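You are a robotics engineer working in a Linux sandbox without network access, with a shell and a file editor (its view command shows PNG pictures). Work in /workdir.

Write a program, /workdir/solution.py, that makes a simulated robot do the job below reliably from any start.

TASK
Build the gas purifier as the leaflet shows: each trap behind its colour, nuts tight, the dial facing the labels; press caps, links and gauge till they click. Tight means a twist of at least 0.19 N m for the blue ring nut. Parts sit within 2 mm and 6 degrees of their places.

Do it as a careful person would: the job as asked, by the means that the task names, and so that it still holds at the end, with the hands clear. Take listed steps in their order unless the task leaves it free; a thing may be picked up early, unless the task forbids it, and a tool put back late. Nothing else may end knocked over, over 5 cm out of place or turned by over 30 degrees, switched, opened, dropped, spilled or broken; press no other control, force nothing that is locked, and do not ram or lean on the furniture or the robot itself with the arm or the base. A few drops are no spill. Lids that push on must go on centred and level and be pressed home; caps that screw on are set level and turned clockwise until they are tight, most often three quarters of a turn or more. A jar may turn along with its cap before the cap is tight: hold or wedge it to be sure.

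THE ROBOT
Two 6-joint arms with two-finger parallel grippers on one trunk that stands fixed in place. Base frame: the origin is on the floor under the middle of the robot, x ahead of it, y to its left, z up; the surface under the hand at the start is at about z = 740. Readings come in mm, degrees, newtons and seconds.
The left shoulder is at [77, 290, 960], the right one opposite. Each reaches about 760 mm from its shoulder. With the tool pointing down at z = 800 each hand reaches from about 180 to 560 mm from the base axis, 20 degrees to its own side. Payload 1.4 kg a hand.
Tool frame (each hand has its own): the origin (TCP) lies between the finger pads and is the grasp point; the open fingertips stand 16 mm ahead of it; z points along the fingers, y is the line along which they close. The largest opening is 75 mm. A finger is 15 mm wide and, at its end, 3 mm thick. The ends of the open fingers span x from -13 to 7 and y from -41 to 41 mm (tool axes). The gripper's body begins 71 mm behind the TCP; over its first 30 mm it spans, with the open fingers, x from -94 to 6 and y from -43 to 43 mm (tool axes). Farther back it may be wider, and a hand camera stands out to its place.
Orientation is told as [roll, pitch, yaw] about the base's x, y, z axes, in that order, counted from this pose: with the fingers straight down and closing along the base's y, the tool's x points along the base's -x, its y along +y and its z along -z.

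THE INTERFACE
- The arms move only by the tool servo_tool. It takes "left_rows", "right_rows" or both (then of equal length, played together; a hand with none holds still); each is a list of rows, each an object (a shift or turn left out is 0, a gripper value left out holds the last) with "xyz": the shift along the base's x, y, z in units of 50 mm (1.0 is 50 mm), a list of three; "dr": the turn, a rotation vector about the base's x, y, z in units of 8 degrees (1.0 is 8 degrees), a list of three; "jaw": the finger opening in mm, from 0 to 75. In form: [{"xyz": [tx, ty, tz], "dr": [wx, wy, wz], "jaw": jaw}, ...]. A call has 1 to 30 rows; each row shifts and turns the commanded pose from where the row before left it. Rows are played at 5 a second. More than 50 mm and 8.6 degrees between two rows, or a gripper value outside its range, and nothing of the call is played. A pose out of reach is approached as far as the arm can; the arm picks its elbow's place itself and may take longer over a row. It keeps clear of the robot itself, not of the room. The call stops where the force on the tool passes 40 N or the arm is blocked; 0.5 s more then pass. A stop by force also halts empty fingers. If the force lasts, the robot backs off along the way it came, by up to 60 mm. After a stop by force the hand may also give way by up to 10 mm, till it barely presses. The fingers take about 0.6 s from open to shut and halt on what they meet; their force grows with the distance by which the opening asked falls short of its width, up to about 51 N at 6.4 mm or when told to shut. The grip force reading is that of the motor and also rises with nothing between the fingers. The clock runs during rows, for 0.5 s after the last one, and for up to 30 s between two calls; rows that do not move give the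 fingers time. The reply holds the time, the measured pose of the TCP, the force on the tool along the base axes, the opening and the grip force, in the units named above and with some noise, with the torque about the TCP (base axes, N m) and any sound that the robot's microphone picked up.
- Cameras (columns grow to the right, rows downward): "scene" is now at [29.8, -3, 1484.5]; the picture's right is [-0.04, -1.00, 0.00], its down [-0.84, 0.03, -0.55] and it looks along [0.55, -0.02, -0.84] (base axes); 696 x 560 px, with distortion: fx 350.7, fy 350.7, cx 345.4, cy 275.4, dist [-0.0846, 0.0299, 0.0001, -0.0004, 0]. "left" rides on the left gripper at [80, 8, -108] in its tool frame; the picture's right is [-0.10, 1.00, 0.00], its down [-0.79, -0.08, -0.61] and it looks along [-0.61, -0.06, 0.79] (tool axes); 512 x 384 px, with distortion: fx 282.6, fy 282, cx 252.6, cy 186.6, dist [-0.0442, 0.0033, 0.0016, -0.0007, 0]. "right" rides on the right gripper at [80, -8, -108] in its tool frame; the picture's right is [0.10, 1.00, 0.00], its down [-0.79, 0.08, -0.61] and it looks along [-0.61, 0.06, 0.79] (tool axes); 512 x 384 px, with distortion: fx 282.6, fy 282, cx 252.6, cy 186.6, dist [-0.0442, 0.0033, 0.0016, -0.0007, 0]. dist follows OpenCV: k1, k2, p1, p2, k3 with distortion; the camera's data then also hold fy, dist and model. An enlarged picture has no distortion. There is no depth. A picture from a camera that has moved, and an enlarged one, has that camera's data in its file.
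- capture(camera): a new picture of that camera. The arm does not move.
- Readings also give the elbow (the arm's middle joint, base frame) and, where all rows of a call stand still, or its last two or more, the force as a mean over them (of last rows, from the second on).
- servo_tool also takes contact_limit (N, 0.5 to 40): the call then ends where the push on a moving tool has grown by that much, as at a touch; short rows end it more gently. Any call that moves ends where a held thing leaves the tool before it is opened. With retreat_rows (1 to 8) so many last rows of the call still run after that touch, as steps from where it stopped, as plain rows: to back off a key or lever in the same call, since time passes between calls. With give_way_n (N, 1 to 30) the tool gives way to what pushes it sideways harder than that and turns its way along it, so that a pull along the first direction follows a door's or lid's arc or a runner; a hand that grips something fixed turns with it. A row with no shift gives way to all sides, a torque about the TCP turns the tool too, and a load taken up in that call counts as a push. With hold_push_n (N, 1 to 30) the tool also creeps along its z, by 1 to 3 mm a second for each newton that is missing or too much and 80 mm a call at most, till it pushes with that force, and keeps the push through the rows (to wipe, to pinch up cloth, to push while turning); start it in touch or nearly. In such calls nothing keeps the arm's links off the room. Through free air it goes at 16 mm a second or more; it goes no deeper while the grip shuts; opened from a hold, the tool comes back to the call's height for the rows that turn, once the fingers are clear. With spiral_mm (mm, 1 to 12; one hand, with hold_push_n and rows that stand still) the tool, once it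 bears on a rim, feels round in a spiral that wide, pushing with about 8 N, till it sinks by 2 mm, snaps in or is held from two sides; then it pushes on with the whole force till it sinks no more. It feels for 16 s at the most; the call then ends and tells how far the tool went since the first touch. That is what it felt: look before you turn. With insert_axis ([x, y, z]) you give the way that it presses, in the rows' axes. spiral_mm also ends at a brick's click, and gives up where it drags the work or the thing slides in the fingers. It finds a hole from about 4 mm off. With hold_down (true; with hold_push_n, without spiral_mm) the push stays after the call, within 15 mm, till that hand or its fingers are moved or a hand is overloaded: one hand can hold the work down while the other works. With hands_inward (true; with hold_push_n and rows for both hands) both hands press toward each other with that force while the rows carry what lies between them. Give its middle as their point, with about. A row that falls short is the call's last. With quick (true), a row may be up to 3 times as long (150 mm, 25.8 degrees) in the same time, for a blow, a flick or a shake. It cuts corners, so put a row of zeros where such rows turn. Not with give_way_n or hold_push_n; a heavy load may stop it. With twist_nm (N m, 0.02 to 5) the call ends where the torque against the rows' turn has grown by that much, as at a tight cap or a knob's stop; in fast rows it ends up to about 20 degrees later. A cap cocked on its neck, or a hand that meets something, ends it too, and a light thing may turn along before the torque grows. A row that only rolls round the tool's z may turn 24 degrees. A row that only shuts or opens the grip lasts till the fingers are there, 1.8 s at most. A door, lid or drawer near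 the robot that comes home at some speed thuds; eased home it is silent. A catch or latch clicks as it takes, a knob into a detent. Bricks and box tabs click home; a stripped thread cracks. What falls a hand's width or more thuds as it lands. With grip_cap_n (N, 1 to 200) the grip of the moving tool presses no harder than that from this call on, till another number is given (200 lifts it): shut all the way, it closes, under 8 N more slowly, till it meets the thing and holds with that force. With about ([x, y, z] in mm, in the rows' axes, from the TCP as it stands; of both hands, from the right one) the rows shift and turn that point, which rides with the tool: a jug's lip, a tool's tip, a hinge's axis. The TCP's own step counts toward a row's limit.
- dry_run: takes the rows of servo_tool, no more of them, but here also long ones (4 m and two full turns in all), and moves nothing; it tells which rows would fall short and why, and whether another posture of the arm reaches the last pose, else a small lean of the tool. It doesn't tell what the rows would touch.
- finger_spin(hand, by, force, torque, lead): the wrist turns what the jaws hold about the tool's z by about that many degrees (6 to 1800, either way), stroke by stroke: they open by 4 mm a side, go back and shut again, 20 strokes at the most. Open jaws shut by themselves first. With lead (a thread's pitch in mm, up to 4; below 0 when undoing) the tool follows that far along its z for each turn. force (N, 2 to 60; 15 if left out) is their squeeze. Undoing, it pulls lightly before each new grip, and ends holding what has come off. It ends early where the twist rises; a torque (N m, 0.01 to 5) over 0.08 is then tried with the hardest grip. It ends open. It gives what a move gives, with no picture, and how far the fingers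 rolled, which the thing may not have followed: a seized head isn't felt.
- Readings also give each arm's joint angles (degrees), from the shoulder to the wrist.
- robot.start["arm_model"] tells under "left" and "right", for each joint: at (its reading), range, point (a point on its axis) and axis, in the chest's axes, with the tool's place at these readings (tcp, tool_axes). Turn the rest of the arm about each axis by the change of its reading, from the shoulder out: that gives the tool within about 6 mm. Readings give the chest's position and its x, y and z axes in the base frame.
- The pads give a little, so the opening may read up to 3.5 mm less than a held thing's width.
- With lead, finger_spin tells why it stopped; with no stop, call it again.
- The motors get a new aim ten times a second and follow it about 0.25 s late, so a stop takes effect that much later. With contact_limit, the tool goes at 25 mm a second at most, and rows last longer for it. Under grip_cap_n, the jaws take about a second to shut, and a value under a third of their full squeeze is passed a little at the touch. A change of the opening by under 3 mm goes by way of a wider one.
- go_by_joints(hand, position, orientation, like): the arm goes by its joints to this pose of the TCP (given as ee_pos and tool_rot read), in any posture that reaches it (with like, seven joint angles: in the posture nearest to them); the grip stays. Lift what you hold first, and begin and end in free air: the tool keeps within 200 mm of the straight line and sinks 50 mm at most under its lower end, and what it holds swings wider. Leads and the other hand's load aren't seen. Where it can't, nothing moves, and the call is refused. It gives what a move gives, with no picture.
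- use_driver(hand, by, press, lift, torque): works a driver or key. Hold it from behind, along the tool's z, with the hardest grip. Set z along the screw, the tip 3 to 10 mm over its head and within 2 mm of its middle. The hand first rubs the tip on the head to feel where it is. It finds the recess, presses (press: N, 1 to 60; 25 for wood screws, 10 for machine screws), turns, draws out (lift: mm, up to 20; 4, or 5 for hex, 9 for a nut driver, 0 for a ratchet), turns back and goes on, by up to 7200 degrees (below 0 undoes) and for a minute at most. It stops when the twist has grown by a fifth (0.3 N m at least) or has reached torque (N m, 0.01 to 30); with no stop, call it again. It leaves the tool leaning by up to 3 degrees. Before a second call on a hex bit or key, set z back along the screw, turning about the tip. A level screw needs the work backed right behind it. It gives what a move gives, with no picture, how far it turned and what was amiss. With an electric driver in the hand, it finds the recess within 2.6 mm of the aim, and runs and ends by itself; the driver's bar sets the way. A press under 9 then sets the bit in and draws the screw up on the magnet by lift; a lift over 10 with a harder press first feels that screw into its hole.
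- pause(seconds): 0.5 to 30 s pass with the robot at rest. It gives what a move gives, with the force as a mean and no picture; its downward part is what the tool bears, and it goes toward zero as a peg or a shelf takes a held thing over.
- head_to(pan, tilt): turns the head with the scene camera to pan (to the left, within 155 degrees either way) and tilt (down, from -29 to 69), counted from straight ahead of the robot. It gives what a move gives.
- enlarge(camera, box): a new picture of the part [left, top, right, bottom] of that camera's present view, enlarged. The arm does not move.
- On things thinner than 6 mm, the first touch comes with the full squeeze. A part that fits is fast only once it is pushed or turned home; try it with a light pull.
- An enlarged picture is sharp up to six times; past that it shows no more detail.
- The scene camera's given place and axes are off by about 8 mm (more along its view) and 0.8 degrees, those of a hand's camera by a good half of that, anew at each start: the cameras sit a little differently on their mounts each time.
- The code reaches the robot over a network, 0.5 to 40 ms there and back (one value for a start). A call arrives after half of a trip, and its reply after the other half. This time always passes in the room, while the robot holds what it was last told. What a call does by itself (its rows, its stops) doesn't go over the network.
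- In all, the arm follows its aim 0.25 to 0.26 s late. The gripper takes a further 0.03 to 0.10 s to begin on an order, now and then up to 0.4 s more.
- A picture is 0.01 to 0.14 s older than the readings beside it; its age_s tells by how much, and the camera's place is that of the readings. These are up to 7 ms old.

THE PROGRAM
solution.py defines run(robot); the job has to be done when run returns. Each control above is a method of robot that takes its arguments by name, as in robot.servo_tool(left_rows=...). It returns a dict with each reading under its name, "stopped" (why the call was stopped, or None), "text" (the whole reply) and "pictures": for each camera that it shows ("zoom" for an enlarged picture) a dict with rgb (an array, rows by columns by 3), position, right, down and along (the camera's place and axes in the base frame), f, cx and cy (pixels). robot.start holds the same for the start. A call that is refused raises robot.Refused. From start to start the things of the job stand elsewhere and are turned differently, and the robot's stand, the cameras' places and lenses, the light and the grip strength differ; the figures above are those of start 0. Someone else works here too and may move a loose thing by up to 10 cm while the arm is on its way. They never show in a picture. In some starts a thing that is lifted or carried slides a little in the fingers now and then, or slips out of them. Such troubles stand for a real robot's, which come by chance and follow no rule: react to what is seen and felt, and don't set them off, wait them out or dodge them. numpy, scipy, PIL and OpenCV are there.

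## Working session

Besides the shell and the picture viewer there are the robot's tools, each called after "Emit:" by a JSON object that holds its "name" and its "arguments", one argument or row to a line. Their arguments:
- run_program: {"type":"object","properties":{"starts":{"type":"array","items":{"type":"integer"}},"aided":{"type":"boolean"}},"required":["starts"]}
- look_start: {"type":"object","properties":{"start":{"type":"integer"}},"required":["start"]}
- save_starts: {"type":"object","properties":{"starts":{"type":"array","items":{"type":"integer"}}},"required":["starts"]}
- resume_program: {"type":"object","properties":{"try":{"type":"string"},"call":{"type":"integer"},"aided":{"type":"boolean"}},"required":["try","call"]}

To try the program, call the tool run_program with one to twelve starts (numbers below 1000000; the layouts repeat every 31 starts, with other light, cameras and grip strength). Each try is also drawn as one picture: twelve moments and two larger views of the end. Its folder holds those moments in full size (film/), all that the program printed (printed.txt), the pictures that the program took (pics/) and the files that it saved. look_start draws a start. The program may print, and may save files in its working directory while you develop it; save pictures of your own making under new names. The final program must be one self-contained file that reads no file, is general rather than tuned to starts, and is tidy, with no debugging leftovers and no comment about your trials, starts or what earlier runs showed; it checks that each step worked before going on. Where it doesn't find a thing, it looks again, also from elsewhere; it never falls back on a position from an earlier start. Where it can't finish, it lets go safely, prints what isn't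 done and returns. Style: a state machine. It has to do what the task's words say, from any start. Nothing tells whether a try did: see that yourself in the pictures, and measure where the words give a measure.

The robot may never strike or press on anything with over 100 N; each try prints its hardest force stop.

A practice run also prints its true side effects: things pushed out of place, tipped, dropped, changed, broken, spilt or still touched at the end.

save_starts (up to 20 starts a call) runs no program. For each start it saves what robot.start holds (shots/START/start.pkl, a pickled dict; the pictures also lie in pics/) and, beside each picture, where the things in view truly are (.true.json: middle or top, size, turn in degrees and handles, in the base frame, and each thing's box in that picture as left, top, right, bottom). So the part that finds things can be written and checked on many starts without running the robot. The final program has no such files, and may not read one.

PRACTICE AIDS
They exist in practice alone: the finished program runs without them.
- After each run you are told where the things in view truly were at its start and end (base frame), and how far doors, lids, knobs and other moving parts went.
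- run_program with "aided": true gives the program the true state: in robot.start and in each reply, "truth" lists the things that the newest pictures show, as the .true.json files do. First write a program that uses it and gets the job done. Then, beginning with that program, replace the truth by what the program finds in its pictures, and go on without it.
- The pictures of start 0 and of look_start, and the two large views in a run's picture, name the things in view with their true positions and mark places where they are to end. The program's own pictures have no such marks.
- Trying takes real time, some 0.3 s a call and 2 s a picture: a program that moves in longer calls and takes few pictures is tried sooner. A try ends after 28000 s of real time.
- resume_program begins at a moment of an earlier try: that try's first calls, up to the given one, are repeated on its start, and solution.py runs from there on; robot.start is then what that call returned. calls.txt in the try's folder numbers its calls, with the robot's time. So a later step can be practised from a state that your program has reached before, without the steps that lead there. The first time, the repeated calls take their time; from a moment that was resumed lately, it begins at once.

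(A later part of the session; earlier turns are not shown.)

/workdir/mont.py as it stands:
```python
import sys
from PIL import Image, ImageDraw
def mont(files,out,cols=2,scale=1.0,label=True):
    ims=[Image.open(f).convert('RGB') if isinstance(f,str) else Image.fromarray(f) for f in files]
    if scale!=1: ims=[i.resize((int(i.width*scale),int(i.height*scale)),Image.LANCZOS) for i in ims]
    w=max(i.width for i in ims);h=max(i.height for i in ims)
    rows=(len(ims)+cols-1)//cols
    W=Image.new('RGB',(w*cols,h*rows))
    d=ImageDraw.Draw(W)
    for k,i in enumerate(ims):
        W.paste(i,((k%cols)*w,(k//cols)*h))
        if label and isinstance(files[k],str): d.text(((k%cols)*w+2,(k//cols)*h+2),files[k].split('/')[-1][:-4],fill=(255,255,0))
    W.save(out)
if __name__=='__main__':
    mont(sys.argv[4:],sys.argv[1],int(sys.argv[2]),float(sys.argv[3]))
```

```bash
cd /workdir; cat dev/f2.py; cat dev/hook.py; cat S R
```

```text
from lib import *
from f1 import arms,pitch_of
import time
def one(n):
    sc,_,_=saved_scene(n,pics=False);pl=Planner(sc,arms);t0=time.process_time();out=f'{n} h{pl.hardship(sc.plate.pose,99):.1f}:'
    goal=pl.plate_goal()
    while goal is not None:
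        m=pl.drag(goal)
        if not m: out+=' NODRAG';break
        if m.thing.kind is SOCKET: out+=f' DRAG{m.arm.side[0]} {screw_of(goal@inverse(sc.plate.pose),sc.plate.middle)[[0,1,5]]} h{pl.hardship(goal,99):.1f}';sc.plate.pose=goal;break
        out+=' A'+m.thing.kind.name;m.thing.pose=m.goal
    while m:=pl.fetch_early(): out+=' E'+m.thing.kind.name;m.thing.pose=m.goal
    for step in leaflet():
        for job in sorted(step,key=lambda j:-(sc.plate.pose@j.seat)[0,3]):
            for k in range(5):
                m=pl.fit(job);u=''
                if not m: m=pl.unblock(job);u='U'
                if not m: out+=f' FAIL {job.kind.name}'+str([(t.middle.round().tolist(),float(pl.picks(t)[0].min().round(1))) for t in sc.loose if t.kind is job.kind]);break
                G=m.thing.kind.grasps[m.grasp]
                if u or k>1 or m.goal[2,2]<.9 or m.cost>11: out+=f' {u}{m.thing.kind.name[:3]}{m.arm.side[0].upper()}{pitch_of(m.tool):.0f}>{pitch_of(m.goal@G):.0f}'+(f'({m.cost:.0f})' if m.job else '~' if m.goal[2,2]>.99 else '_')
                m.thing.pose=m.goal
                if m.job: sc.loose.remove(m.thing);sc.fitted.append(m.thing);break
    return out+f' {time.process_time()-t0:.0f}s'
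if __name__=='__main__':
    import multiprocessing as mp
    with mp.Pool(2) as p:
        for o in p.imap(one,[int(a) for a in sys.argv[1:]] or range(31)): print(o,flush=True)


# ======== development hooks (not part of the final program)
import pickle,time,traceback,resource,sys,os
np.set_printoptions(precision=1,suppress=True,linewidth=200)
_f=open('log.txt','w');_N=dict(calls=0,pic=0,state='',fit=None,sight=None)
def log(*a): print(*[f'{x:.2f}' if isinstance(x,(float,np.floating)) else x for x in a],file=_f,flush=True)
def sd(d): return f'{d[:3]}{d[3:]/DEG}'
def pitch_of(T): return int(round(np.arccos(np.clip(-T[2,2],-1,1))/DEG))
def tilt_of(T): return int(round(np.arccos(np.clip(T[2,2],-1,1))/DEG))
def shot(v,pts,tag,k=1.5):
    im=cv2.resize(v.rgb,None,fx=k,fy=k,interpolation=cv2.INTER_CUBIC)
    for u,w in np.clip((v.project(pts)+.5)*k-.5,-99,9999): cv2.circle(im,(int(u*16),int(w*16)),9,(255,255,0),-1,cv2.LINE_AA,4)
    _N['pic']+=1;os.makedirs('v',exist_ok=True);cv2.imwrite(f'v/{_N["pic"]:03d}_{_N["state"]}_{tag}.jpg',im[...,::-1],[1,85]);return f'#{_N["pic"]}'
def patch(cls):
    def deco(fn):
        old=getattr(cls,fn.__name__);setattr(cls,fn.__name__,lambda *a,**k:fn(old,*a,**k))
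    return deco
@patch(Link)
def call(old,s,name,**k):
    _N['calls']+=1;r=old(s,name,**k)
    for l in r['text'].splitlines():
        if l.startswith('heard'): log('  !',l)
    if r['stopped']: log('  ! STOP',r['stopped'])
    for a in('left','right'):
        F=norm(r.get(a+'_ft_force',[0]))
        if F>16 and name=='servo_tool' and a+'_rows' in k and _N['state'] not in('press','slide'): log('  ! force',a,r[a+'_ft_force'])
    return r
_seek=seek
def seek(sightings,pivot,prior,count=3):
    f=_seek(sightings,pivot,prior,count);who=sys._getframe(1).f_code.co_name;v,P,_=sightings[0];P=carry(f.motion,P)
    if who=='absorb' and sys._getframe(3).f_code.co_name=='miss' and f.score>.4: _N['fit']+=f' fix{f.score:.2f}/{f.count}';return f
    L=sys._getframe(1).f_locals
    if who in('approach','see_load','check') and v.f>400 and _N['state'] not in('insert','set_down'):
        t=L['self'].move.thing;os.makedirs('d',exist_ok=True);pickle.dump(dict(png=cv2.imencode('.png',v.rgb)[1],f=v.f,centre=v.centre,pose=v.pose,kind=t.kind.name,T=f.motion@t.pose,tool=L['self'].move.arm.tool,gap=L['self'].move.arm.gap,who=who),open(f'd/{_N["pic"]+1:03d}.pkl','wb'))
    n=shot(v,P,who);txt=f'{n} {who} {f.score:.2f}/{f.count} {sd(screw_of(f.motion,pivot))}'
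    if who=='see_load' and sys._getframe(2).f_code.co_name=='miss': _N['fit']=f'{n} {f.score:.2f}/{f.count}'
    else: log('  ',txt)
    return f
def true_of(b,T,kind):
    c=carry(T,kind.middle);tr=b.link.readings.get('truth',[]);ts=[t for t in tr if all(w in t['name'] for w in kind.name.split()) and ('cap' in t['name'])==(kind is CAP)];p=[t for t in tr if 'plate' in t['name']]
    if not ts or not p: return ''
    M=b.scene.plate.pose@inverse(pose(turn(EZ*p[0]['yaw']*DEG),p[0]['centre'][:2]+[740]));t=min(ts,key=lambda t:norm(carry(M,t['centre'])-c));return f'true{carry(M,t["centre"])-c}{t["tilt"]}'
@patch(Builder)
def miss(old,b):
    d=old(b);log('   miss',sd(d),_N['fit'],'F',b.move.arm.reading('ft_force'),true_of(b,b.load.pose,b.load.kind));return d
@patch(Arm)
def play(old,a,*x,**k):
    old(a,*x,**k);b=_N.get('b')
    if VERBOSE and _N['state']=='grasp': m=b.move;log('    g',sd(screw_of(inverse(m.tool)@a.tool,np.zeros(3))),a.gap,a.reading('ft_force'),true_of(b,a.tool@inverse(m.thing.kind.grasps[m.grasp]),m.thing.kind))
@patch(Builder)
def press(old,b):
    r=old(b)
    if 'truth' in b.link.readings: d=b.miss();a=b.move.arm;log('   HOME',b.load.kind.name,a.side,b.move.grasp,d[:3]@(a.tool@a.mount)[:3,:3])
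    return r
@patch(Builder)
def note(old,b,state,e): log('SETBACK',state.name,str(e)[:75] if isinstance(e,Setback) else 'CRASH '+traceback.format_exc()[-700:]);return old(b,state,e)
@patch(Scene)
def update(old,s,screens):
    was=list(s.loose);P=s.plate.pose;old(s,screens);d=screw_of(s.plate.pose@inverse(P),s.plate.middle)
    ch=[f'-{t.kind.name}({t.merit:.2f})' for t in was if t not in s.loose]+[f'+{t.kind.name}{t.middle.round()}/{tilt_of(t.pose)}({t.merit:.2f})' for t in s.loose if t not in was]
    log('   plate',s.plate.merit,sd(d) if norm(d[:3])>1 or abs(d[5])>.01 else '',*ch,'MISSING'*bool(s.missing()),*[k.name for k in s.missing()],shot(s.view,visible_edges(s.view,s.landmarks())[0],'head',1))
@patch(Scene)
def reconsider(old,s,v,t):
    a=f'{t.middle}/{tilt_of(t.pose)}({t.merit:.2f})';old(s,v,t);log('   reconsider',a,f'{t.middle}/{tilt_of(t.pose)}({t.merit:.2f})',shot(v,visible_edges(v,[t.body])[0],'recon'))
def _ids(link): return {**{k:v for k,v in globals().items() if isinstance(v,(type,Kind))},**{f'T{i}':k for i,k in enumerate([*TRAPS,*BOARDS])},'link':link}
def save(b):
    ids={id(v):k for k,v in _ids(b.link).items()};v,b.scene.view=b.scene.view,None;os.makedirs('s',exist_ok=True)
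    for k in('tensor','field','colours'): b.scene.head.__dict__.pop(k,0)
    class P(pickle.Pickler):
        def persistent_id(s,o): return ids.get(id(o))
    with open(f's/{_N["calls"]}.pkl','wb') as f: P(f).dump((b,_N['state']))
    b.scene.view=v
def restore(path,link):
    ids=_ids(link)
    class U(pickle.Unpickler):
        def persistent_load(s,k): return ids[k]
    return U(open(path,'rb')).load()
def _wrap(name):
    old=getattr(Builder,name)
    def new(b):
        _N['state']=name;_N['b']=b;log(name.upper(),f'c{_N["calls"]} t{b.link.readings["time"]:.0f}')
        if name in('look','carry'): save(b)
        if name=='choose' and STOP(b): return State.END
        r=old(b);m=b.move
        if name=='choose' and r in(State.APPROACH,State.CARRY,State.TIGHTEN): log('MOVE',m.thing.kind.name,m.arm.side,f'cost{m.cost:.1f} g{m.grasp}',m.thing.middle.round(),f'p{pitch_of(m.tool)}>{pitch_of(m.goal@m.thing.kind.grasps[m.grasp])}','seat' if m.job else 'table',m.goal[:3,3].round(),f'stroke{m.stroke/DEG:.0f}'*bool(m.stroke))
        if name=='grasp': log('   gap',m.arm.gap)
        if name=='tighten': log('   turned',m.job.turned/DEG,true_of(b,m.thing.pose,NUT))
        if name=='calibrate': log('  ',*[a.offsets/DEG for a in b.arms])
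        return r
    setattr(Builder,name,new)
for _s in State:
    if _s is not State.END: _wrap(_s.name.lower())
STOP=lambda b:False
RESUME=None;VERBOSE=0
def run(robot):
    cv2.setNumThreads(1)
    try:
        if RESUME:
            robot.start['pictures']={c:robot.capture(camera=c)['pictures'][c] for c in('left','right','scene')}
            b,st=restore(RESUME,Link(robot));_N['calls']=int(RESUME.split('/')[-1][:-4])+3;b.run(State[st.upper()])
        else: Builder(robot).run()
    except Exception: log('CRASH',traceback.format_exc()[-900:])
    log('END cpu',time.process_time(),'MB',resource.getrusage(0).ru_maxrss//1024)
#!/bin/sh
# S run: one summary per start
for d in /workdir/runs/$1_*; do s=${d##*/}; echo "== $s $(( ${s##*start} % 31 )) $(grep -v '^ *$' $d/printed.txt | tail -1 | cut -c1-200) moves $(grep -c ^MOVE $d/log.txt) dabs $(awk '/^INSERT/{f=1;n=-1;next} /^[A-Z]/{if(f)printf "%d ",n;f=0} /miss/{n++}' $d/log.txt)"; /workdir/L $s | awk '/^MOVE/{m=$2" "$3} /^[A-Z]* c[0-9]/{c=$2} /SETBACK|CRASH|Error|! force|heard/&&!/snap/{print " ",c,m,":",$0}' | cut -c1-150 | sed 's/SETBACK //;s/stopped in row//' | head -${2:-12}; done
#!/bin/sh
# R run from to [maxmiss]: compact log between calls
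/workdir/L $1 | awk -v a=$2 -v b=$3 -v mm=${4:-6} '/^[A-Z_]* c[0-9]/{c=substr($2,2)+0;n=0} /^ miss/{if(++n>mm)next} c>=a&&c<b&&!/^(LOOK|CHOOSE|RECOVER|RELEASE|APPROACH|CHECK)/' | sed 's/ fix0[^ ]*//;s/\. / /g;s/\.\]/]/g;s/ t[0-9]*$//' | cut -c1-${W:-150}
```

```bash
cd /workdir; sed -n 62,146p src/60_scene.py; cat dev/ed.py; ls /tmp/sv*.pkl | wc -l; nproc; free -g
```

```text
        self.loose, self.held, self.fitted = [], [], []

    def things(self, *without):
        return [thing for thing in [self.plate, *self.boards, *self.loose, *self.fitted] if thing and thing not in without]

    def landmarks(self, *without):
        return [thing.body for thing in self.things(*without)]

    def screens(self, view, thing):
        """The bodies that may hide a thing."""
        ray = unit(thing.middle - view.eye)
        return [other.body for other in self.things(thing)
                if norm(np.cross(other.middle - view.eye, ray)) < other.kind.radius + thing.kind.radius]

    def room(self, *without):
        floors = [slab(2000, 2000, 0, TABLE)] + [board.solids[0] for board in self.boards]
        return Room(floors, self.furniture + [solid for thing in self.things(*without)
                                              for solid in thing.solids[thing in self.boards:]])

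    def missing(self):
        return [kind for kind, count in STOCK.items()
                if sum(thing.kind is kind for thing in self.things() + self.held) < count]

    def inside_table(self, point):
        return cv2.pointPolygonTest(self.outline[:, :2].astype(np.float32), point[:2], True)

    def floor(self, points):
        """The height of the table, board or plate below each point."""
        height = np.full(len(points), TABLE)
        for thing in self.things(*self.loose, *self.fitted):
            T, half_x, half_y, _, half_z = thing.solids[0]
            height[(np.abs(carry(inverse(T), points)[:, :2]) < (half_x - 2, half_y - 2)).all(1)] = T[2, 3] + half_z
        return height

    def settled(self, view, thing):
        """The thing's pose, moved along the line of sight till it rests on what is below it."""
        ray = thing.middle - view.eye
        steps = np.outer(np.arange(-30, 30.1, 0.5), ray / ray[2])
        ends = thing.corners[np.argsort(thing.corners[:, 2])[:40]]
        points = np.vstack([ends, (ends + ends[::-1]) / 2]) + steps[:, None]
        floor = self.floor(points.reshape(-1, 3)).reshape(len(steps), -1)
        for board in self.boards[:thing.kind is SEAL]:
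            for post, *_ in board.solids[1:]:
                floor[norm((thing.middle + steps - post[:3, 3])[:, :2], axis=1) < 12] = TABLE + SEAL_POST
        return shift(steps[np.argmax((points[..., 2] - floor).min(1) > -0.1)]) @ thing.pose

    # ---- recognising one thing

    def match(self, views, thing, lean=0.03):
        """Fits a thing's pose to the views, letting it lean by so many degrees, and notes its merit from 0 to 1."""
        screens = [self.screens(view, thing) for view in views]
        prior = belief((5, 5, 0.1 + 0.3 * lean * (len(views) > 1)), (lean, lean, 12))
        if thing.kind.round:
            prior = prior + belief(1e3, (1e3, 1e3, 0.5), thing.pose[:3, :3])
        for widths in ((4, 2), (1.5, 0.9)):
            sightings = [(view, *visible_edges(view, [thing.body], near)) for view, near in zip(views, screens)]
            fit = align(sightings, thing.middle, prior, widths=widths)
            thing.pose = fit.motion @ thing.pose
            if thing.kind in STOCK and len(views) == 1:
                thing.pose = self.settled(views[0], thing)
        if len(views) > 1:
            fit.score = np.mean([align([sighting], thing.middle, belief(1, 0.3), fit.motion, (2, 0.9)).score
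                                 for sighting in sightings])
        painted = np.mean([paint_share(view, thing, near) for view, near in zip(views, screens)])
        seen = np.sqrt(fit.count / (sum(len(visible_edges(view.whole, [thing.body])[0]) for view in views) + 10))
        thing.merit = fit.score * seen * (0.2 + 0.8 * painted) * thing.likelihood
        return thing

    def guesses(self, views, kind, poses, shifts):
        """A thing for each pose, with the shift that suits it best; the likeliest first."""
        found = []
        for T in poses:
            votes = np.zeros(len(shifts))
            for view in views:
                points, tangents = visible_edges(view.whole, [(kind.shape, T)])
                if len(points) > 20:
                    tinted = view.tinted(kind.colour, carry(T, kind.shape.paints[kind.colour][::2]), shifts)
                    votes += view.votes(points, tangents, shifts) * (0.3 + tinted ** 2)
            found.append(Thing(kind, shift(shifts[votes.argmax()]) @ T, votes.max()))
        return best_of(found, len(found))

    def recognise(self, views, kind, spots, count):
        """The best fitting things of a kind near spots of the first view."""
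        view, postures = views[0], kind.postures(7)
        anchor, reach = kind.middle, 40 if kind is SLEEVE else 0.6 * kind.radius
import glob
def sub(p,*pairs):
    p=glob.glob(f'/workdir/src/{p}*')[0] if isinstance(p,int) else p
    s=open(p).read()
    for a,b in zip(pairs[::2],pairs[1::2]):
        if '...8<...' in a:
            x,y=a.split('...8<...');assert s.count(x)==1,(p,x,s.count(x));i=s.index(x);j=s.index(y,i+len(x));s=s[:i]+b+s[j:];continue
        assert s.count(a)==1,(p,a,s.count(a));s=s.replace(a,b)
    open(p,'w').write(s)
31
2
               total        used        free      shared  buff/cache   available
Mem:               3           0           3           0           0           3
Swap:              0           0           0
```

```bash
cd /workdir; cat dev/f1.py | head -30; cat dev/lib.py; ./S 034 8
```

```text
from lib import *
import time
class FakeArm(Arm):
    def __init__(s,side): s.side=side;s.sign=1 if side=='left' else -1;s.base=np.eye(4);s.offsets=np.zeros(6)
arms=[FakeArm('left'),FakeArm('right')]
def pitch_of(T): return np.arccos(-T[2,2])/DEG
def report(P):
    plate=Thing(PLATE,P);done=[];out=[]
    def room(extra=()): return Room([slab(2000,2000,0,TABLE)],plate.solids+[s for t in done for s in t.solids]+list(extra))
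    def job(kind,at,up,rise):
        s=''
        for a in arms:
            c,T=room().holds(a,kind,P@shift(0,0,up)@at,rise,9);i=c.argmin();s+='--' if not np.isfinite(c[i]) else '%02d'%pitch_of(T[i]);s+='/'
        out.append(s[:-1]);done.append(Thing(kind,P@at))
    for kind,z,up,rise in((SEAL,28,8,30),(TRAPS[1],33,0,35),(SLEEVE,38,0,100),(NUT,28,22,80),(CAP,119,0,30)):
        for xy in SOCKETS:
            n=len(done);own=[t for t in done if norm(t.pose[:2,3]-carry(P,(*xy,0))[:2])<1]
            if kind is not NUT: done[:]=[t for t in done if t not in own]
            job(kind,shift(*xy,z),up,rise)
            if kind is not NUT: done+=own
            else:
                nut=done.pop();best=(0,)
                for a in arms:
                    tools=P@shift(*xy,z)@np.array([spin(EZ,k*5*DEG) for k in range(72)])[:,None]@NUT.grasps
                    ok=np.isfinite(room().costs(a,tools,66,1))
                    for g in range(ok.shape[1]):
                        r=max(map(len,''.join('x' if v else ' ' for v in np.r_[ok[:,g],ok[:,g]]).split(' ')))
                        best=max(best,(5*(r-1),a.side[0],round(PITCHES[g]/DEG)))
                out[-1]+='(%s)'%''.join(map(str,best));done.append(nut)
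        out.append('|')
import glob,pickle,sys,os
os.environ.setdefault('OMP_NUM_THREADS','1');os.environ.setdefault('OPENBLAS_NUM_THREADS','1')
sys.path.insert(0,'/workdir')
from mont import mont
for _f in sorted(glob.glob('/workdir/src/[0-9]*.py')): exec(compile(open(_f).read(),_f,'exec'))
np.set_printoptions(precision=2,suppress=True,linewidth=200)
def draw(view,pts,col=(255,255,0),im=None,k=2):
    if im is None: im=cv2.resize(view.rgb,None,fx=k,fy=k,interpolation=cv2.INTER_CUBIC)
    if len(pts):
      for u,v in (view.project(pts)+.5)*k-.5:
        if abs(u)<5000 and abs(v)<5000: cv2.circle(im,(int(u*16),int(v*16)),12,col,-1,cv2.LINE_AA,4)
    return im
def load(run): return pickle.load(open(f'/workdir/runs/{run}/data.pkl','rb'))
def adjust(build,par,obs,free,iters=5,width=1.0,prior=1.0):
    """shape bundle adjustment: obs = list of [view,T,info]"""
    p0=dict(par)
    for it in range(iters):
        S=build(par);Ss=[build({**par,k:par[k]+1e-4}) for k in free]
        H=np.eye(len(free))/prior**2;g=np.array([p0[k]-par[k] for k in free])/prior**2;sc=[]
        for o in obs:
            v,T,info=o
            F=align([(v,*visible_edges(v,[(S,T)]))],T[:3,3],info,widths=(1.5*width,width));T=o[1]=F.motion@T;sc.append(F.score)
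            eye=carry(inverse(T),v.eye);P,D=S.outline(eye)
            ok=v.shows(carry(T,P))&~S.hides(P,eye)
            for sh,Ts in v.screens: ok&=~sh.hides(carry(inverse(Ts)@T,P),carry(inverse(Ts),v.eye),1.5)
            dP=[(s.outline(eye)[0]-P)[ok]/1e-4@T[:3,:3].T for s in Ss]
            W=carry(T,P[ok]);px,n=v.normals(W,D[ok]@T[:3,:3].T);off,st=v.edges_near(px,n,int(3*width+1))
            li=st*np.exp(-.5*(off/width)**2);tot=li.sum(1);e=(li*off).sum(1)/(tot+1e-9);w=tot/(tot+.25)/(1.5*width)**2
            loc=carry(inverse(v.pose),W);fl=loc[:,:2]/loc[:,2:]
            sl=(np.c_[n,-(n*fl).sum(1)]*v.f/loc[:,2:])@v.pose[:3,:3].T
            A=np.c_[sl,np.cross(W-T[:3,3],sl)];B=np.array([(d*sl).sum(1) for d in dP]).T
            AA=(A*w[:,None]).T@A+info;AB=(A*w[:,None]).T@B;K=np.linalg.solve(AA,AB)
            H+=(B*w[:,None]).T@B-AB.T@K;g+=B.T@(w*e)-K.T@(A.T@(w*e))
        d=np.linalg.solve(H,g)
        for k,x in zip(free,d): par[k]+=x*1.3
    sd=np.sqrt(np.diag(np.linalg.inv(H)))
    print('score',np.mean(sc).round(3),' '.join(f'{k}={par[k]:.2f}({s:.2f})' for k,s in zip(free,sd)))
def O(p): return type('o',(),p)
def adjust2(build,par,obs,free,iters=5,width=1.0,prior=1.0):
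    """obs = list of [[(view,key)..],T,info]; build(par,key)"""
    p0=dict(par)
    for it in range(iters):
        cache={}
        def get(key):
            if key not in cache: cache[key]=(build(par,key),[build({**par,k:par[k]+1e-5},key) for k in free])
            return cache[key]
        H=np.eye(len(free))/prior**2;g=np.array([p0[k]-par[k] for k in free])/prior**2;sc=[]
        for o in obs:
            vs,T,info=o
            F=align([(v,*visible_edges(v,[(get(k)[0],T)])) for v,k in vs],T[:3,3],info,widths=(1.5*width,width));T=o[1]=F.motion@T;sc.append(F.score)
            A=[];B=[];E=[];Wt=[]
            for v,k in vs:
                S,Ss=get(k);eye=carry(inverse(T),v.eye);P,D=S.outline(eye)
                ok=v.shows(carry(T,P))&~S.hides(P,eye)
                if not ok.any(): continue
                dP=[(s.outline(eye)[0]-P)[ok]/1e-5@T[:3,:3].T for s in Ss]
                W=carry(T,P[ok]);px,n=v.normals(W,D[ok]@T[:3,:3].T);off,st=v.edges_near(px,n,int(3*width+1))
                li=st*np.exp(-.5*(off/width)**2);tot=li.sum(1);E.append((li*off).sum(1)/(tot+1e-9));Wt.append(tot/(tot+.25)/(1.5*width)**2)
                loc=carry(inverse(v.pose),W);fl=loc[:,:2]/loc[:,2:]
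                sl=(np.c_[n,-(n*fl).sum(1)]*v.f/loc[:,2:])@v.pose[:3,:3].T
                A.append(np.c_[sl,np.cross(W-T[:3,3],sl)]);B.append(np.array([(d*sl).sum(1) for d in dP]).T)
            A=np.vstack(A);B=np.vstack(B);e=np.concatenate(E);w=np.concatenate(Wt)
            AA=(A*w[:,None]).T@A+info;AB=(A*w[:,None]).T@B;K=np.linalg.solve(AA,AB)
            H+=(B*w[:,None]).T@B-AB.T@K;g+=B.T@(w*e)-K.T@(A.T@(w*e))
        d=np.linalg.solve(H,g)
        for k,x in zip(free,d): par[k]+=x*1.3
    sd=np.sqrt(np.diag(np.linalg.inv(H)))
    print('score',np.mean(sc).round(3),' '.join(f'{k}={par[k]:.2f}({s:.2f})' for k,s in zip(free,sd)))
def crop(v,P,half=200,k=2):
    c=np.clip(np.median(v.project(P),0)*k,half,v.size*k-half).astype(int)
    return draw(v,P,k=k)[c[1]-half:c[1]+half,c[0]-half:c[0]+half]
def plot(panels,out='/workdir/pics/a.png',cols=3,w=420,h=260):
    ims=[]
    for title,series in panels:
        im=np.full((h,w,3),255,np.uint8);A=np.vstack([np.c_[x,y] for x,y in series]);lo,hi=A.min(0),A.max(0)+1e-9
        for k,(x,y) in enumerate(series):
            p=((np.c_[x,y]-lo)/(hi-lo)*[w-20,-(h-40)]+[10,h-10]).astype(int);c=[(220,0,0),(0,0,220),(0,150,0),(0,0,0),(200,120,0),(160,0,160)][k%6]
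            cv2.polylines(im,[p],False,c,1,cv2.LINE_AA)
            for a in p: cv2.circle(im,tuple(map(int,a)),1,c,-1)
        cv2.putText(im,f'{title} x {lo[0]:.2f}..{hi[0]:.2f} y {lo[1]:.2f}..{hi[1]:.2f}',(4,14),0,.42,(0,0,0));im[0]=im[:,0]=0;ims.append(im)
    mont(ims,out,cols)
def views(run):
    out=[]
    for tag,d in pickle.load(open(glob.glob(f'/workdir/runs/{run}*/data.pkl')[0],'rb')):
        v=View.__new__(View);v.__dict__.update(d);v.free=None;[v.__dict__.pop(k,0) for k in('grain','tensor')];out.append((tag,v))
    return out
import json
def pic(path):
    d=json.load(open(path[:-4]+'.json'));d['rgb']=cv2.imread(path)[...,::-1];return d
def survey_pics(n):
    d=glob.glob(f'/workdir/runs/01[0789]_start{n}')[0]
    return [pic(p) for p in sorted(glob.glob(d+'/pics/*_zoom.png'))]
def truth_of(n): return json.load(open(f'/workdir/shots/{n}/pics/000_scene.true.json'))['things']
def stitched(n,f=1300):
    vs=[View(p) for p in survey_pics(n)];w=vs[0];k=f/w.f;R=w.pose[:3,:3]
    K=np.array([[f,0,(w.centre[0]-58)*k],[0,f,(w.centre[1]-105)*k],[0,0,1]]);size=(int(580*k),int(300*k));out=np.zeros((size[1],size[0],3),np.uint8)
    for v in vs:
        H=K@R.T@v.pose[:3,:3]@np.linalg.inv([[v.f,0,v.centre[0]],[0,v.f,v.centre[1]],[0,0,1]])
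        cv2.warpPerspective(v.rgb,H,size,out,cv2.INTER_CUBIC,cv2.BORDER_TRANSPARENT)
    return w,View(dict(rgb=out,f=f,cx=K[0,2],cy=K[1,2],position=w.eye,right=R[:,0],down=R[:,1],along=R[:,2]))
def kind_of(name): return PLATE if 'plate' in name else next((k for k in(CAP,SEAL,SLEEVE,NUT,LINK,GAUGE,*TRAPS) if all(w in name for w in k.name.split())),None)
def saved_scene(n,drop=(),pics=True):
    d=pickle.load(open(f'/tmp/sv{n}.pkl','rb'));sc=Scene(None);sc.furniture=d['furniture'];v=None
    if pics:
        w,v=stitched(n);sc.find_table(w);sc.plate=Thing(PLATE,sc.find_plate(v));sc.level(v);sc.find_boards(v);sc.level(v);w.pose=sc.correction@w.pose;sc.find_table(w)
    else: sc.plate=Thing(PLATE,d['things'][0][1]);sc.boards=[Thing(k,t[1]) for k,t in zip(BOARDS,d['things'][1:])];sc.outline=d['outline'];sc.low,sc.high=d['low'],d['high']
    sc.loose=[Thing(kind_of(k),T) for k,T,p in d['things'][3:] if k not in drop];return sc,v,d['M']
import json
def cam_of(f):
    j=json.load(open(f));return pose(Rotation.from_matrix(np.c_[j['right'],j['down'],j['along']]).as_matrix(),j['position'])
def snapshot(run,call):
    ids={**{k:v for k,v in globals().items() if isinstance(v,(type,Kind))},**{f'T{i}':k for i,k in enumerate([*TRAPS,*BOARDS])},'link':O(dict(readings={},sounds=[]))}
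    class U(pickle.Unpickler):
        def persistent_load(s,k): return ids[k]
    fs=sorted(int(os.path.basename(f)[:-4]) for f in glob.glob(f'/workdir/runs/{run}/s/*'));n=max(f for f in fs if f<=call)
    return U(open(f'/workdir/runs/{run}/s/{n}.pkl','rb')).load()[0]
def zooms(run):
    cs=[int(l.split()[0]) for l in open(f'/workdir/runs/{run}/calls.txt') if 'enlarge' in l]
    fs=sorted(glob.glob(f'/workdir/runs/{run}/pics/*_zoom.png'),key=lambda f:int(os.path.basename(f).split('_')[0]))
    return dict(zip(cs,fs))
class Replay:
    def __init__(s,run,call): s.z=zooms(run);s.c=call;s.readings={};s.sounds=[]
    def zoom(s,*a): s.c=min(c for c in s.z if c>s.c and cam_of(s.z[c][:-4]+'.json')[2,3]>1400) if s.c+1 not in s.z else s.c+1;return View(pic(s.z[s.c]))
def looks(run): return [int(l.split()[1][1:]) for l in open(f'/workdir/runs/{run}/log.txt') if l.startswith('LOOK')]
def head_at(run,call):
    """builder before the LOOK at or before call, with that LOOK's picture"""
    c=max(x for x in looks(run) if x<=call);b=snapshot(run,c);b.scene.link=Replay(run,c);b.scene.photograph();b.scene.link=Replay(run,c);return b
def call_of(run,n):
    for l in open(f'/workdir/runs/{run}/log.txt'):
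        if l[0].isupper() and len(l.split())>1 and l.split()[1][0]=='c' and l.split()[1][1:].isdigit(): c=int(l.split()[1][1:])
        if f'#{n} ' in l or l.rstrip().endswith(f'#{n}'): return c
def dview(run,n):
    d=pickle.load(open(f'/workdir/runs/{run}/d/{n:03d}.pkl','rb'));R=d['pose'][:3,:3]
    v=View(dict(rgb=cv2.imdecode(d['png'],1),f=d['f'],cx=d['centre'][0],cy=d['centre'][1],position=d['pose'][:3,3],right=R[:,0],down=R[:,1],along=R[:,2]))
    v.screens=[(FINGERS[s],d['tool']@shift(0,s*d['gap']/2,0)) for s in FINGERS];return v,d
def wide_before(run,n):
    """the hand's full picture taken at the same place as d/n"""
    v,d=dview(run,n);z=zooms(run);c=min(k for k in z if k>call_of(run,n));w=View(pic(z[c]));w.pose,w.screens=v.pose,v.screens;return w
== 034_start32 1 The purifier is built. moves 40 dabs 20 4 4 4 1 1 1 1 1 1 1 4 1 16 3 12 2 1 -1 2 
  c73 seal left : INSERT the seal does not go in
  c147 seal left : CARRY the seal sits badly in the fingers
  c243 seal left : CARRY the seal sits badly in the fingers
  c339 seal left : CARRY the seal sits badly in the fingers
  c1744 gauge left : GRASP the fingers missed the gauge
  c1767 gauge left : GRASP  2 (left hand): the held thing left the tool; the commanded p
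  c1789 gauge left : GRASP the fingers missed the gauge
  c1821 gauge left : INSERT  3 (left hand): the held thing left the tool; the commanded p
== 034_start33 2  moves 20 dabs 20 20 20 20 1 1 2 1 1 1 1 1 
  c73 seal left : INSERT the seal does not go in
  c152 seal left : INSERT the seal does not go in
  c265 seal left : INSERT the seal does not go in
  c344 seal left : INSERT the seal does not go in
  c544 seal right : CHECK the seal does not sit at its seat
  c759 sleeve left : APPROACH head pan, tilt: [-0.1, 58.0]
  c780 sleeve left : GRASP head pan, tilt: [-0.1, 58.0]
  c792 sleeve left : APPROACH head pan, tilt: [-0.1, 58.0]
== 034_start34 3  moves 35 dabs 5 3 1 1 1 1 1 1 1 1 1 19 3 1 2 1 12 
  c92 seal left : CARRY the seal sits badly in the fingers
  c191 seal left : CARRY the seal sits badly in the fingers
  c575 nut left : TIGHTEN the fingers missed the nut
  c602 nut left : TIGHTEN the fingers missed the nut
  c1850 gauge right : GRASP the fingers missed the gauge
  c1865 gauge right : APPROACH the gauge is not where it was
  c1882 gauge left : APPROACH the gauge is not where it was
  c1905 gauge right : GRASP the fingers missed the gauge
== 034_start37 6  moves 23 dabs 1 2 1 11 1 2 1 1 1 1 1 1 1 1 6 2 
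  c105 seal left : CARRY the seal sits badly in the fingers
  c160 seal left : INSERT  6 (left hand): the force on the tool passed its limit at 40 
  c1402 link left :  ! heard: thud
  c1443 link left : SEARCH not found: link
  c1552 link left : SEARCH not found: link
  c1629 link left : SEARCH not found: link
  c1706 link left : SEARCH not found: link
  c1784 link left : SEARCH not found: link
== 034_start41 10 Not done: link, gauge. Last trouble: the plate is not in view. moves 26 dabs 1 4 20 2 1 1 1 1 1 1 1 1 1 1 1 1 4 
  c283 seal left : INSERT the seal does not go in
  c1555 link left : LOOK the plate is not in view
  c1564 link left : LOOK the plate is not in view
  c1572 link left : LOOK the plate is not in view
  c1580 link left : LOOK the plate is not in view
  c1588 link left : LOOK the plate is not in view
  c1596 link left : LOOK the plate is not in view
  c1604 link left : LOOK the plate is not in view
== 034_start53 22 Not done: link, gauge. Last trouble: go_by_joints was refused: it found no way there; nothing moved. moves 28 dabs 20 8 5 1 1 1 1 1 1 1 1 2 1 2 11 7 1 
  c73 seal left : INSERT the seal does not go in
  c147 seal left : CARRY the seal sits badly in the fingers
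  c193 seal right : GRASP the fingers missed the seal
  c325 seal left : CARRY the seal sits badly in the fingers
  c600 sleeve left : CARRY head pan, tilt: [0.0, 58.0]
  c1656 link right : GRASP head pan, tilt: [0.0, 58.0]
  c1657 link right : RECOVER head pan, tilt: [0.0, 58.0]
  c1659 link right : RECOVER head pan, tilt: [0.0, 58.0]
```

```bash
cd /workdir; ./R 034_start33 60 160 9 | head -50; ./R 034_start32 1230 1740 7 | grep -v '^ *#' | head -120
```

```text
GRASP c64
 gap 33.90
CARRY c68
 #16 see_load 0.64/109 [0.2 0.6 0.5][-3.4 0.9 -0.7]
 miss [-4.1 2.4 31.9][-3.1 1.8 -0.6] #17 0.64/108 F [-2.3 1.7 -0.7] true[-0.2 -1 0.6]4
INSERT c73
 miss [-0.5 0.1 14.8][0.1 0.6 -0.6] #18 0.72/108 F [0.3 0.9 0.6] true[-0.7 -0.5 -0.3]1
 miss [-0.3 -0.8 9.6][-0.2 0.2 -0.9] #19 0.65/109 F [0.2 1.1 3.4] true[0.1 -0.6 -0.1]0
 miss [-0.8 0.1 9.8][0.1 0.3 -0.8] #20 0.65/109 F [-0.7 0.9 3.5] true[-0.4 -0.6 -0.3]0
 miss [0.5 0.1 9.9][0.3 -0.1 -0.7] #21 0.66/109 F [1.2 0.5 4.7] true[0.2 -0.5 0.6]0
 miss [0.6 -1.7 9.6][-0.1 0 -0.6] #22 0.63/109 F [0.5 0.8 4.7] true[-0.8 -0.7 -0.1]0
 miss [-0.5 0.8 9.7][-0.1 -0 -0.7] #23 0.65/109 F [0.4 0.6 4.9] true[0.2 -0.2 -0.2]0
 miss [0.6 -0.1 9.7][0 0.1 -0.6] #24 0.64/109 F [-1.6 0.3 2.4] true[0.2 -0.3 -0.2]0
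 miss [-1 0 9.7][-0.5 -0.2 -0.6] #25 0.64/109 F [0.7 -0.1 3.6] true[-0.2 -0.5 -0.2]0
 miss [0.2 -1.6 9.6][-0.1 0.1 -0.8] #26 0.64/109 F [0.9 0.4 3.6] true[-0.4 -0.9 -0.1]0
SETBACK INSERT the seal does not go in
 plate 0.80 -black trap(0.09) +black trap[466 337 793]/0(0.26) #39
MOVE seal left cost7.2 g6 [533 49 781] p16>16 seat [532 48 768] 
CARRY c147
 #40 see_load 0.65/109 [0.4 -0.2 -0.4][-0.1 -0.4 -0]
 miss [-1.2 -0.1 30.9][-0 -0.1 -0.5] #41 0.64/108 F [-2 0.7 0.7] true[-1 -0.3 0.6]0
INSERT c152
 miss [-0.1 0 16.1][0.3 0.2 -0.7] #42 0.70/108 F [-0.1 0.5 0.3] true[-0.1 -0.5 0.4]0
 miss [-0.4 -0.4 9.6][-0.2 -0.2 -0.8] #43 0.66/109 F [0.8 -0.2 4.7] true[0.1 -1 -0.1]0
 miss [0.1 0.3 9.7][0.1 -0.1 -0.8] #44 0.67/109 F [0.5 1 3.2] true[-0.3 -0.7 -0.2]0
 miss [0.9 -0.5 9.7][0.1 0.2 -0.5] #45 0.63/109 F [0.3 0.6 4.5] true[-0.1 -0.9 -0.2]0
 miss [-1 -0.3 9.6][-0.3 -0.2 -0.5] #46 0.66/109 F [0.2 1.1 4] true[-0.3 -0.2 -0.1]0
 miss [-1.4 -0.2 9.9][-0.1 -0.2 -0.8] #47 0.65/109 F [0.6 0.5 4] true[0.2 -0.2 -0.4]0
 miss [0.5 -1 9.8][0 -0.1 -0.8] #48 0.68/109 F [1.4 -0.1 4.9] true[0.3 -0.4 -0.3]0
 miss [-2.6 1.8 10.9][0.2 0 -0.6] #49 0.64/109 F [0.4 -0.1 5.6] true[-0.7 -0.3 0.6]0
 miss [-1.3 -0.5 9.8][-0.2 0 -0.7] #50 0.64/109 F [0.2 0.6 2.5] true[0.1 -0.9 -0.3]0
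SETBACK INSERT the seal does not go in
 plate 0.54 [-1.3 -0.5 -0][-0 0 -0.6] #200
MOVE cap left cost2.9 g12 [445 -54 747] p24>24 seat [600 162 859] 
GRASP c1369
 gap 41.70
CARRY c1373
 miss [0.5 -2.8 30][-0.4 0.1 -0.6] #204 0.80/99 F [-1.3 0.1 -0.7] true[-1.6 -1.2 0.5]0
INSERT c1378
 miss [-0.4 3.2 10][0.3 0.6 0.1] #205 0.83/99 F [2.5 -0.6 0.7] true[-1.6 -1.1 0.5]1
 miss [1.1 -1.5 7.6][-0 -0 -0] #206 0.82/98 F [1.3 -0.4 0] true[-1.2 -0.5 -0.1]0
 miss [1.1 -0.7 6.6][-0.2 -0.2 -0.1] #207 0.82/98 F [2 0 0.2] true[-1.1 -1.3 -0.1]0
 miss [-0.5 -0.4 8.6][-0.1 -0.5 -0] #208 0.82/99 F [1.4 -0.5 2.4] true[-1.5 -0.6 -0.1]1
 miss [0.2 -0.1 6.8][-0.3 -0.7 -0.2] #209 0.81/98 F [2.8 -0.1 0.7] true[-1.1 -0.9 -0.3]1
 miss [-2.3 0.9 8.7][-0.3 -0.4 -0.2] #210 0.80/98 F [1.7 0.1 1.3] true[-1.7 -0.9 -0.2]1
 miss [-0.2 -0.1 8.3][-0.2 -0.9 0] #211 0.82/98 F [-0.9 0.6 0.9] true[-1.8 -0.8 0.2]1
PRESS c1429
 ! heard: snap
 miss [0.5 0.1 -0.1][-0.3 -0 0] #222 0.79/98 F [1.6 -0.2 4.4] true[-1.5 -1.1 0.6]0
 HOME cap left 12 [0.2 0.1 0.5]
 plate 0.54 #225
MOVE cap right cost5.5 g10 [560 -294 755] p8>8 table [360 80 740] 
GRASP c1454
 gap 41.80
CARRY c1458
 miss [2.6 0.3 21.3][-0.3 -0 0.1] #229 0.83/102 F [-0.2 0.8 0.1] true[-0.2 -1.2 -1.6]1
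SET_DOWN c1463
 miss [-1.1 -0.3 4.7][-0.2 -0 0.1] #230 0.76/102 F [0 -0.5 0.1] true[-0.4 -0.6 -2]1
 miss [0.4 -1.1 1][0.1 -0 -0] #231 0.81/102 F [-0.8 0.3 4] true[0 -0.8 -1.3]0
 plate 0.54 #232
MOVE cap left cost3.9 g13 [361 79 747] p31>31 seat [598 78 859] 
GRASP c1488
 gap 41.80
CARRY c1492
 miss [-4.1 -1.8 28.7][-0.2 0.2 -0.4] #236 0.83/93 F [-2.3 1.6 -0.6] true[-1 -1.1 -0.2]0
INSERT c1497
 miss [0 3.1 12.3][0.1 0.4 0.1] #237 0.79/93 F [1 0.1 0.2] true[-0.1 -1.1 0.2]0
 miss [2.8 -1 7.9][0.4 -0.6 0.2] #238 0.82/93 F [0.8 -0.3 3.8] true[-0.8 -1 -0.4]1
 miss [2.8 -1.4 8.1][0.2 -0.9 0] #239 0.79/92 F [-0.4 0.3 4.5] true[0.3 -0.7 -0.6]1
 miss [-0.5 -0.2 1.5][0.3 -0.1 -0.1] #240 0.80/93 F [-0.1 0.2 0.6] true[-0.5 -0.7 -0]0
PRESS c1509
 ! heard: snap
 miss [0.3 -0.2 0.3][0.2 -0.2 -0.2] #241 0.82/92 F [-0.2 -0.2 2.9] true[-0.3 -0.7 0.2]0
 HOME cap left 13 [-0.1 0.4 0.2]
 plate 0.53 #244
MOVE cap right cost5.1 g14 [593 -404 747] p38>38 seat [597 -6 859] 
GRASP c1534
 gap 41.30
CARRY c1538
 miss [-1.1 0.2 29.7][-0.2 -0.6 0.5] #248 0.75/92 F [-2.6 -1.5 -0.8] true[0.1 -1.2 -0.2]1
INSERT c1543
 miss [-3.1 0.5 9.8][-0.4 0.5 0.1] #249 0.81/92 F [-0.8 0.1 0.7] true[0.1 -0.5 -0.3]1
 miss [4 1.3 9][0.5 -0.4 0.2] #250 0.79/92 F [0.9 1.8 3] true[0.1 -0.3 -0.5]1
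 miss [2.3 0.8 7.3][0.4 -0.5 0.2] #251 0.80/92 F [0.4 0.4 2.4] true[-0.3 -0.8 0.2]0
 miss [1.2 0.1 7.3][0.6 -0.5 -0] #252 0.79/92 F [-0.3 0.3 1.1] true[-0.2 -1 0.2]1
 miss [0.9 -0.1 7.1][0.3 -0.5 0.2] #253 0.80/92 F [0.5 0.9 0.8] true[0.1 -0.8 0.4]0
 miss [-0.4 0.2 6][0.4 -0.8 -0] #254 0.79/92 F [0.2 0.9 0.1] true[-0.5 -1.1 0.5]1
 miss [0.1 0 8.5][0.8 -1 -0] #255 0.81/92 F [1 0.7 2.6] true[0 -0.9 0]1
PRESS c1582
 ! heard: snap
 miss [-0.3 0.4 0.4][0 -0.4 -0.1] #262 0.82/92 F [-2.3 -0.4 1.7] true[0.4 -0.4 0.1]0
 HOME cap right 14 [0.5 0.4 -0.1]
 plate 0.54 #265
MOVE link left cost3.6 g49 [378 -17 760] p25>25 seat [543 121 762] 
 reconsider [377.8 -17.1 760]/0(0.39) [378.7 -17.1 758.6]/1(0.48) #267
GRASP c1608
 gap 5.20
CARRY c1613
 miss [-2.5 -4.6 34.9][-1 -2.7 0.6] #270 0.67/98 F [-0.2 -0.2 -0.1] 
INSERT c1618
 miss [-1.9 3.4 12.6][0.1 0.7 0.1] #271 0.66/99 F [0.8 -0.2 0.9] 
 miss [0.2 -1.5 9.2][0.7 -0.1 0.1] #272 0.66/84 F [0.3 0.9 1.9] 
 miss [-0.2 -0.2 2.8][0.7 0.4 0.2] #273 0.71/81 F [0.7 2 0.3] 
PRESS c1627
 ! heard: snap
 miss [-0.1 -0.1 1.3][0.6 0.4 0.2] #274 0.67/81 F [0.4 1.3 2.7] 
 HOME link left 49 [0.4 1.1 -0.7]
 plate 0.52 #277
MOVE link right cost3.7 g45 [584 -142 769] p25>25 seat [542 37 762] 
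GRASP c1652
 gap 5.70
CARRY c1657
 miss [-1.5 -1.2 28.2][1.9 -0.8 0.4] #281 0.64/122 F [-1 -0.8 -0.9] 
INSERT c1662
 miss [-3.6 -1.3 10.5][-0.3 0.8 -0] #282 0.60/122 F [-0.2 -1.3 0.1] 
 miss [-0.4 -0.3 2.7][-1.2 1.8 0.1] #283 0.65/98 F [-0.4 1.1 0.9] 
PRESS c1668
 ! heard: snap
 miss [-0.3 -0.6 0.1][-1.1 0.4 -0.1] #284 0.63/83 F [0 0.6 4.6] 
 HOME link right 45 [0.3 -0.2 -0.6]
 plate 0.50 #287
MOVE gauge right cost5.4 g31 [689 -200 760] p41>15 table [400 80 740] 
 reconsider [689.3 -199.7 759.5]/56(0.38) [668.1 -194.3 772.3]/20(0.30) #289
 plate 0.50 #290
MOVE gauge right cost4.4 g34 [668 -194 772] p35>16 table [400 80 740] 
GRASP c1708
 gap 20.20
CARRY c1712
 miss [-6.3 -12.9 18.6][-14.4 10.2 -4.2] #295 0.45/123 F [-0.7 -2.3 -0.9] 
SET_DOWN c1718
 miss [-6 -3.7 3.3][-0.8 1 0.2] #296 0.46/125 F [0 0.1 0.7] 
 miss [-1.1 -2.1 -0.5][0.8 -1 -0] #297 0.43/125 F [-0.3 -0.2 3.4] 
 plate 0.50 -gauge(0.02) +gauge[361 56 771]/0(0.49) #298
MOVE gauge left cost1.8 g31 [361 56 771] p15>15 seat [544 187 762] 
```

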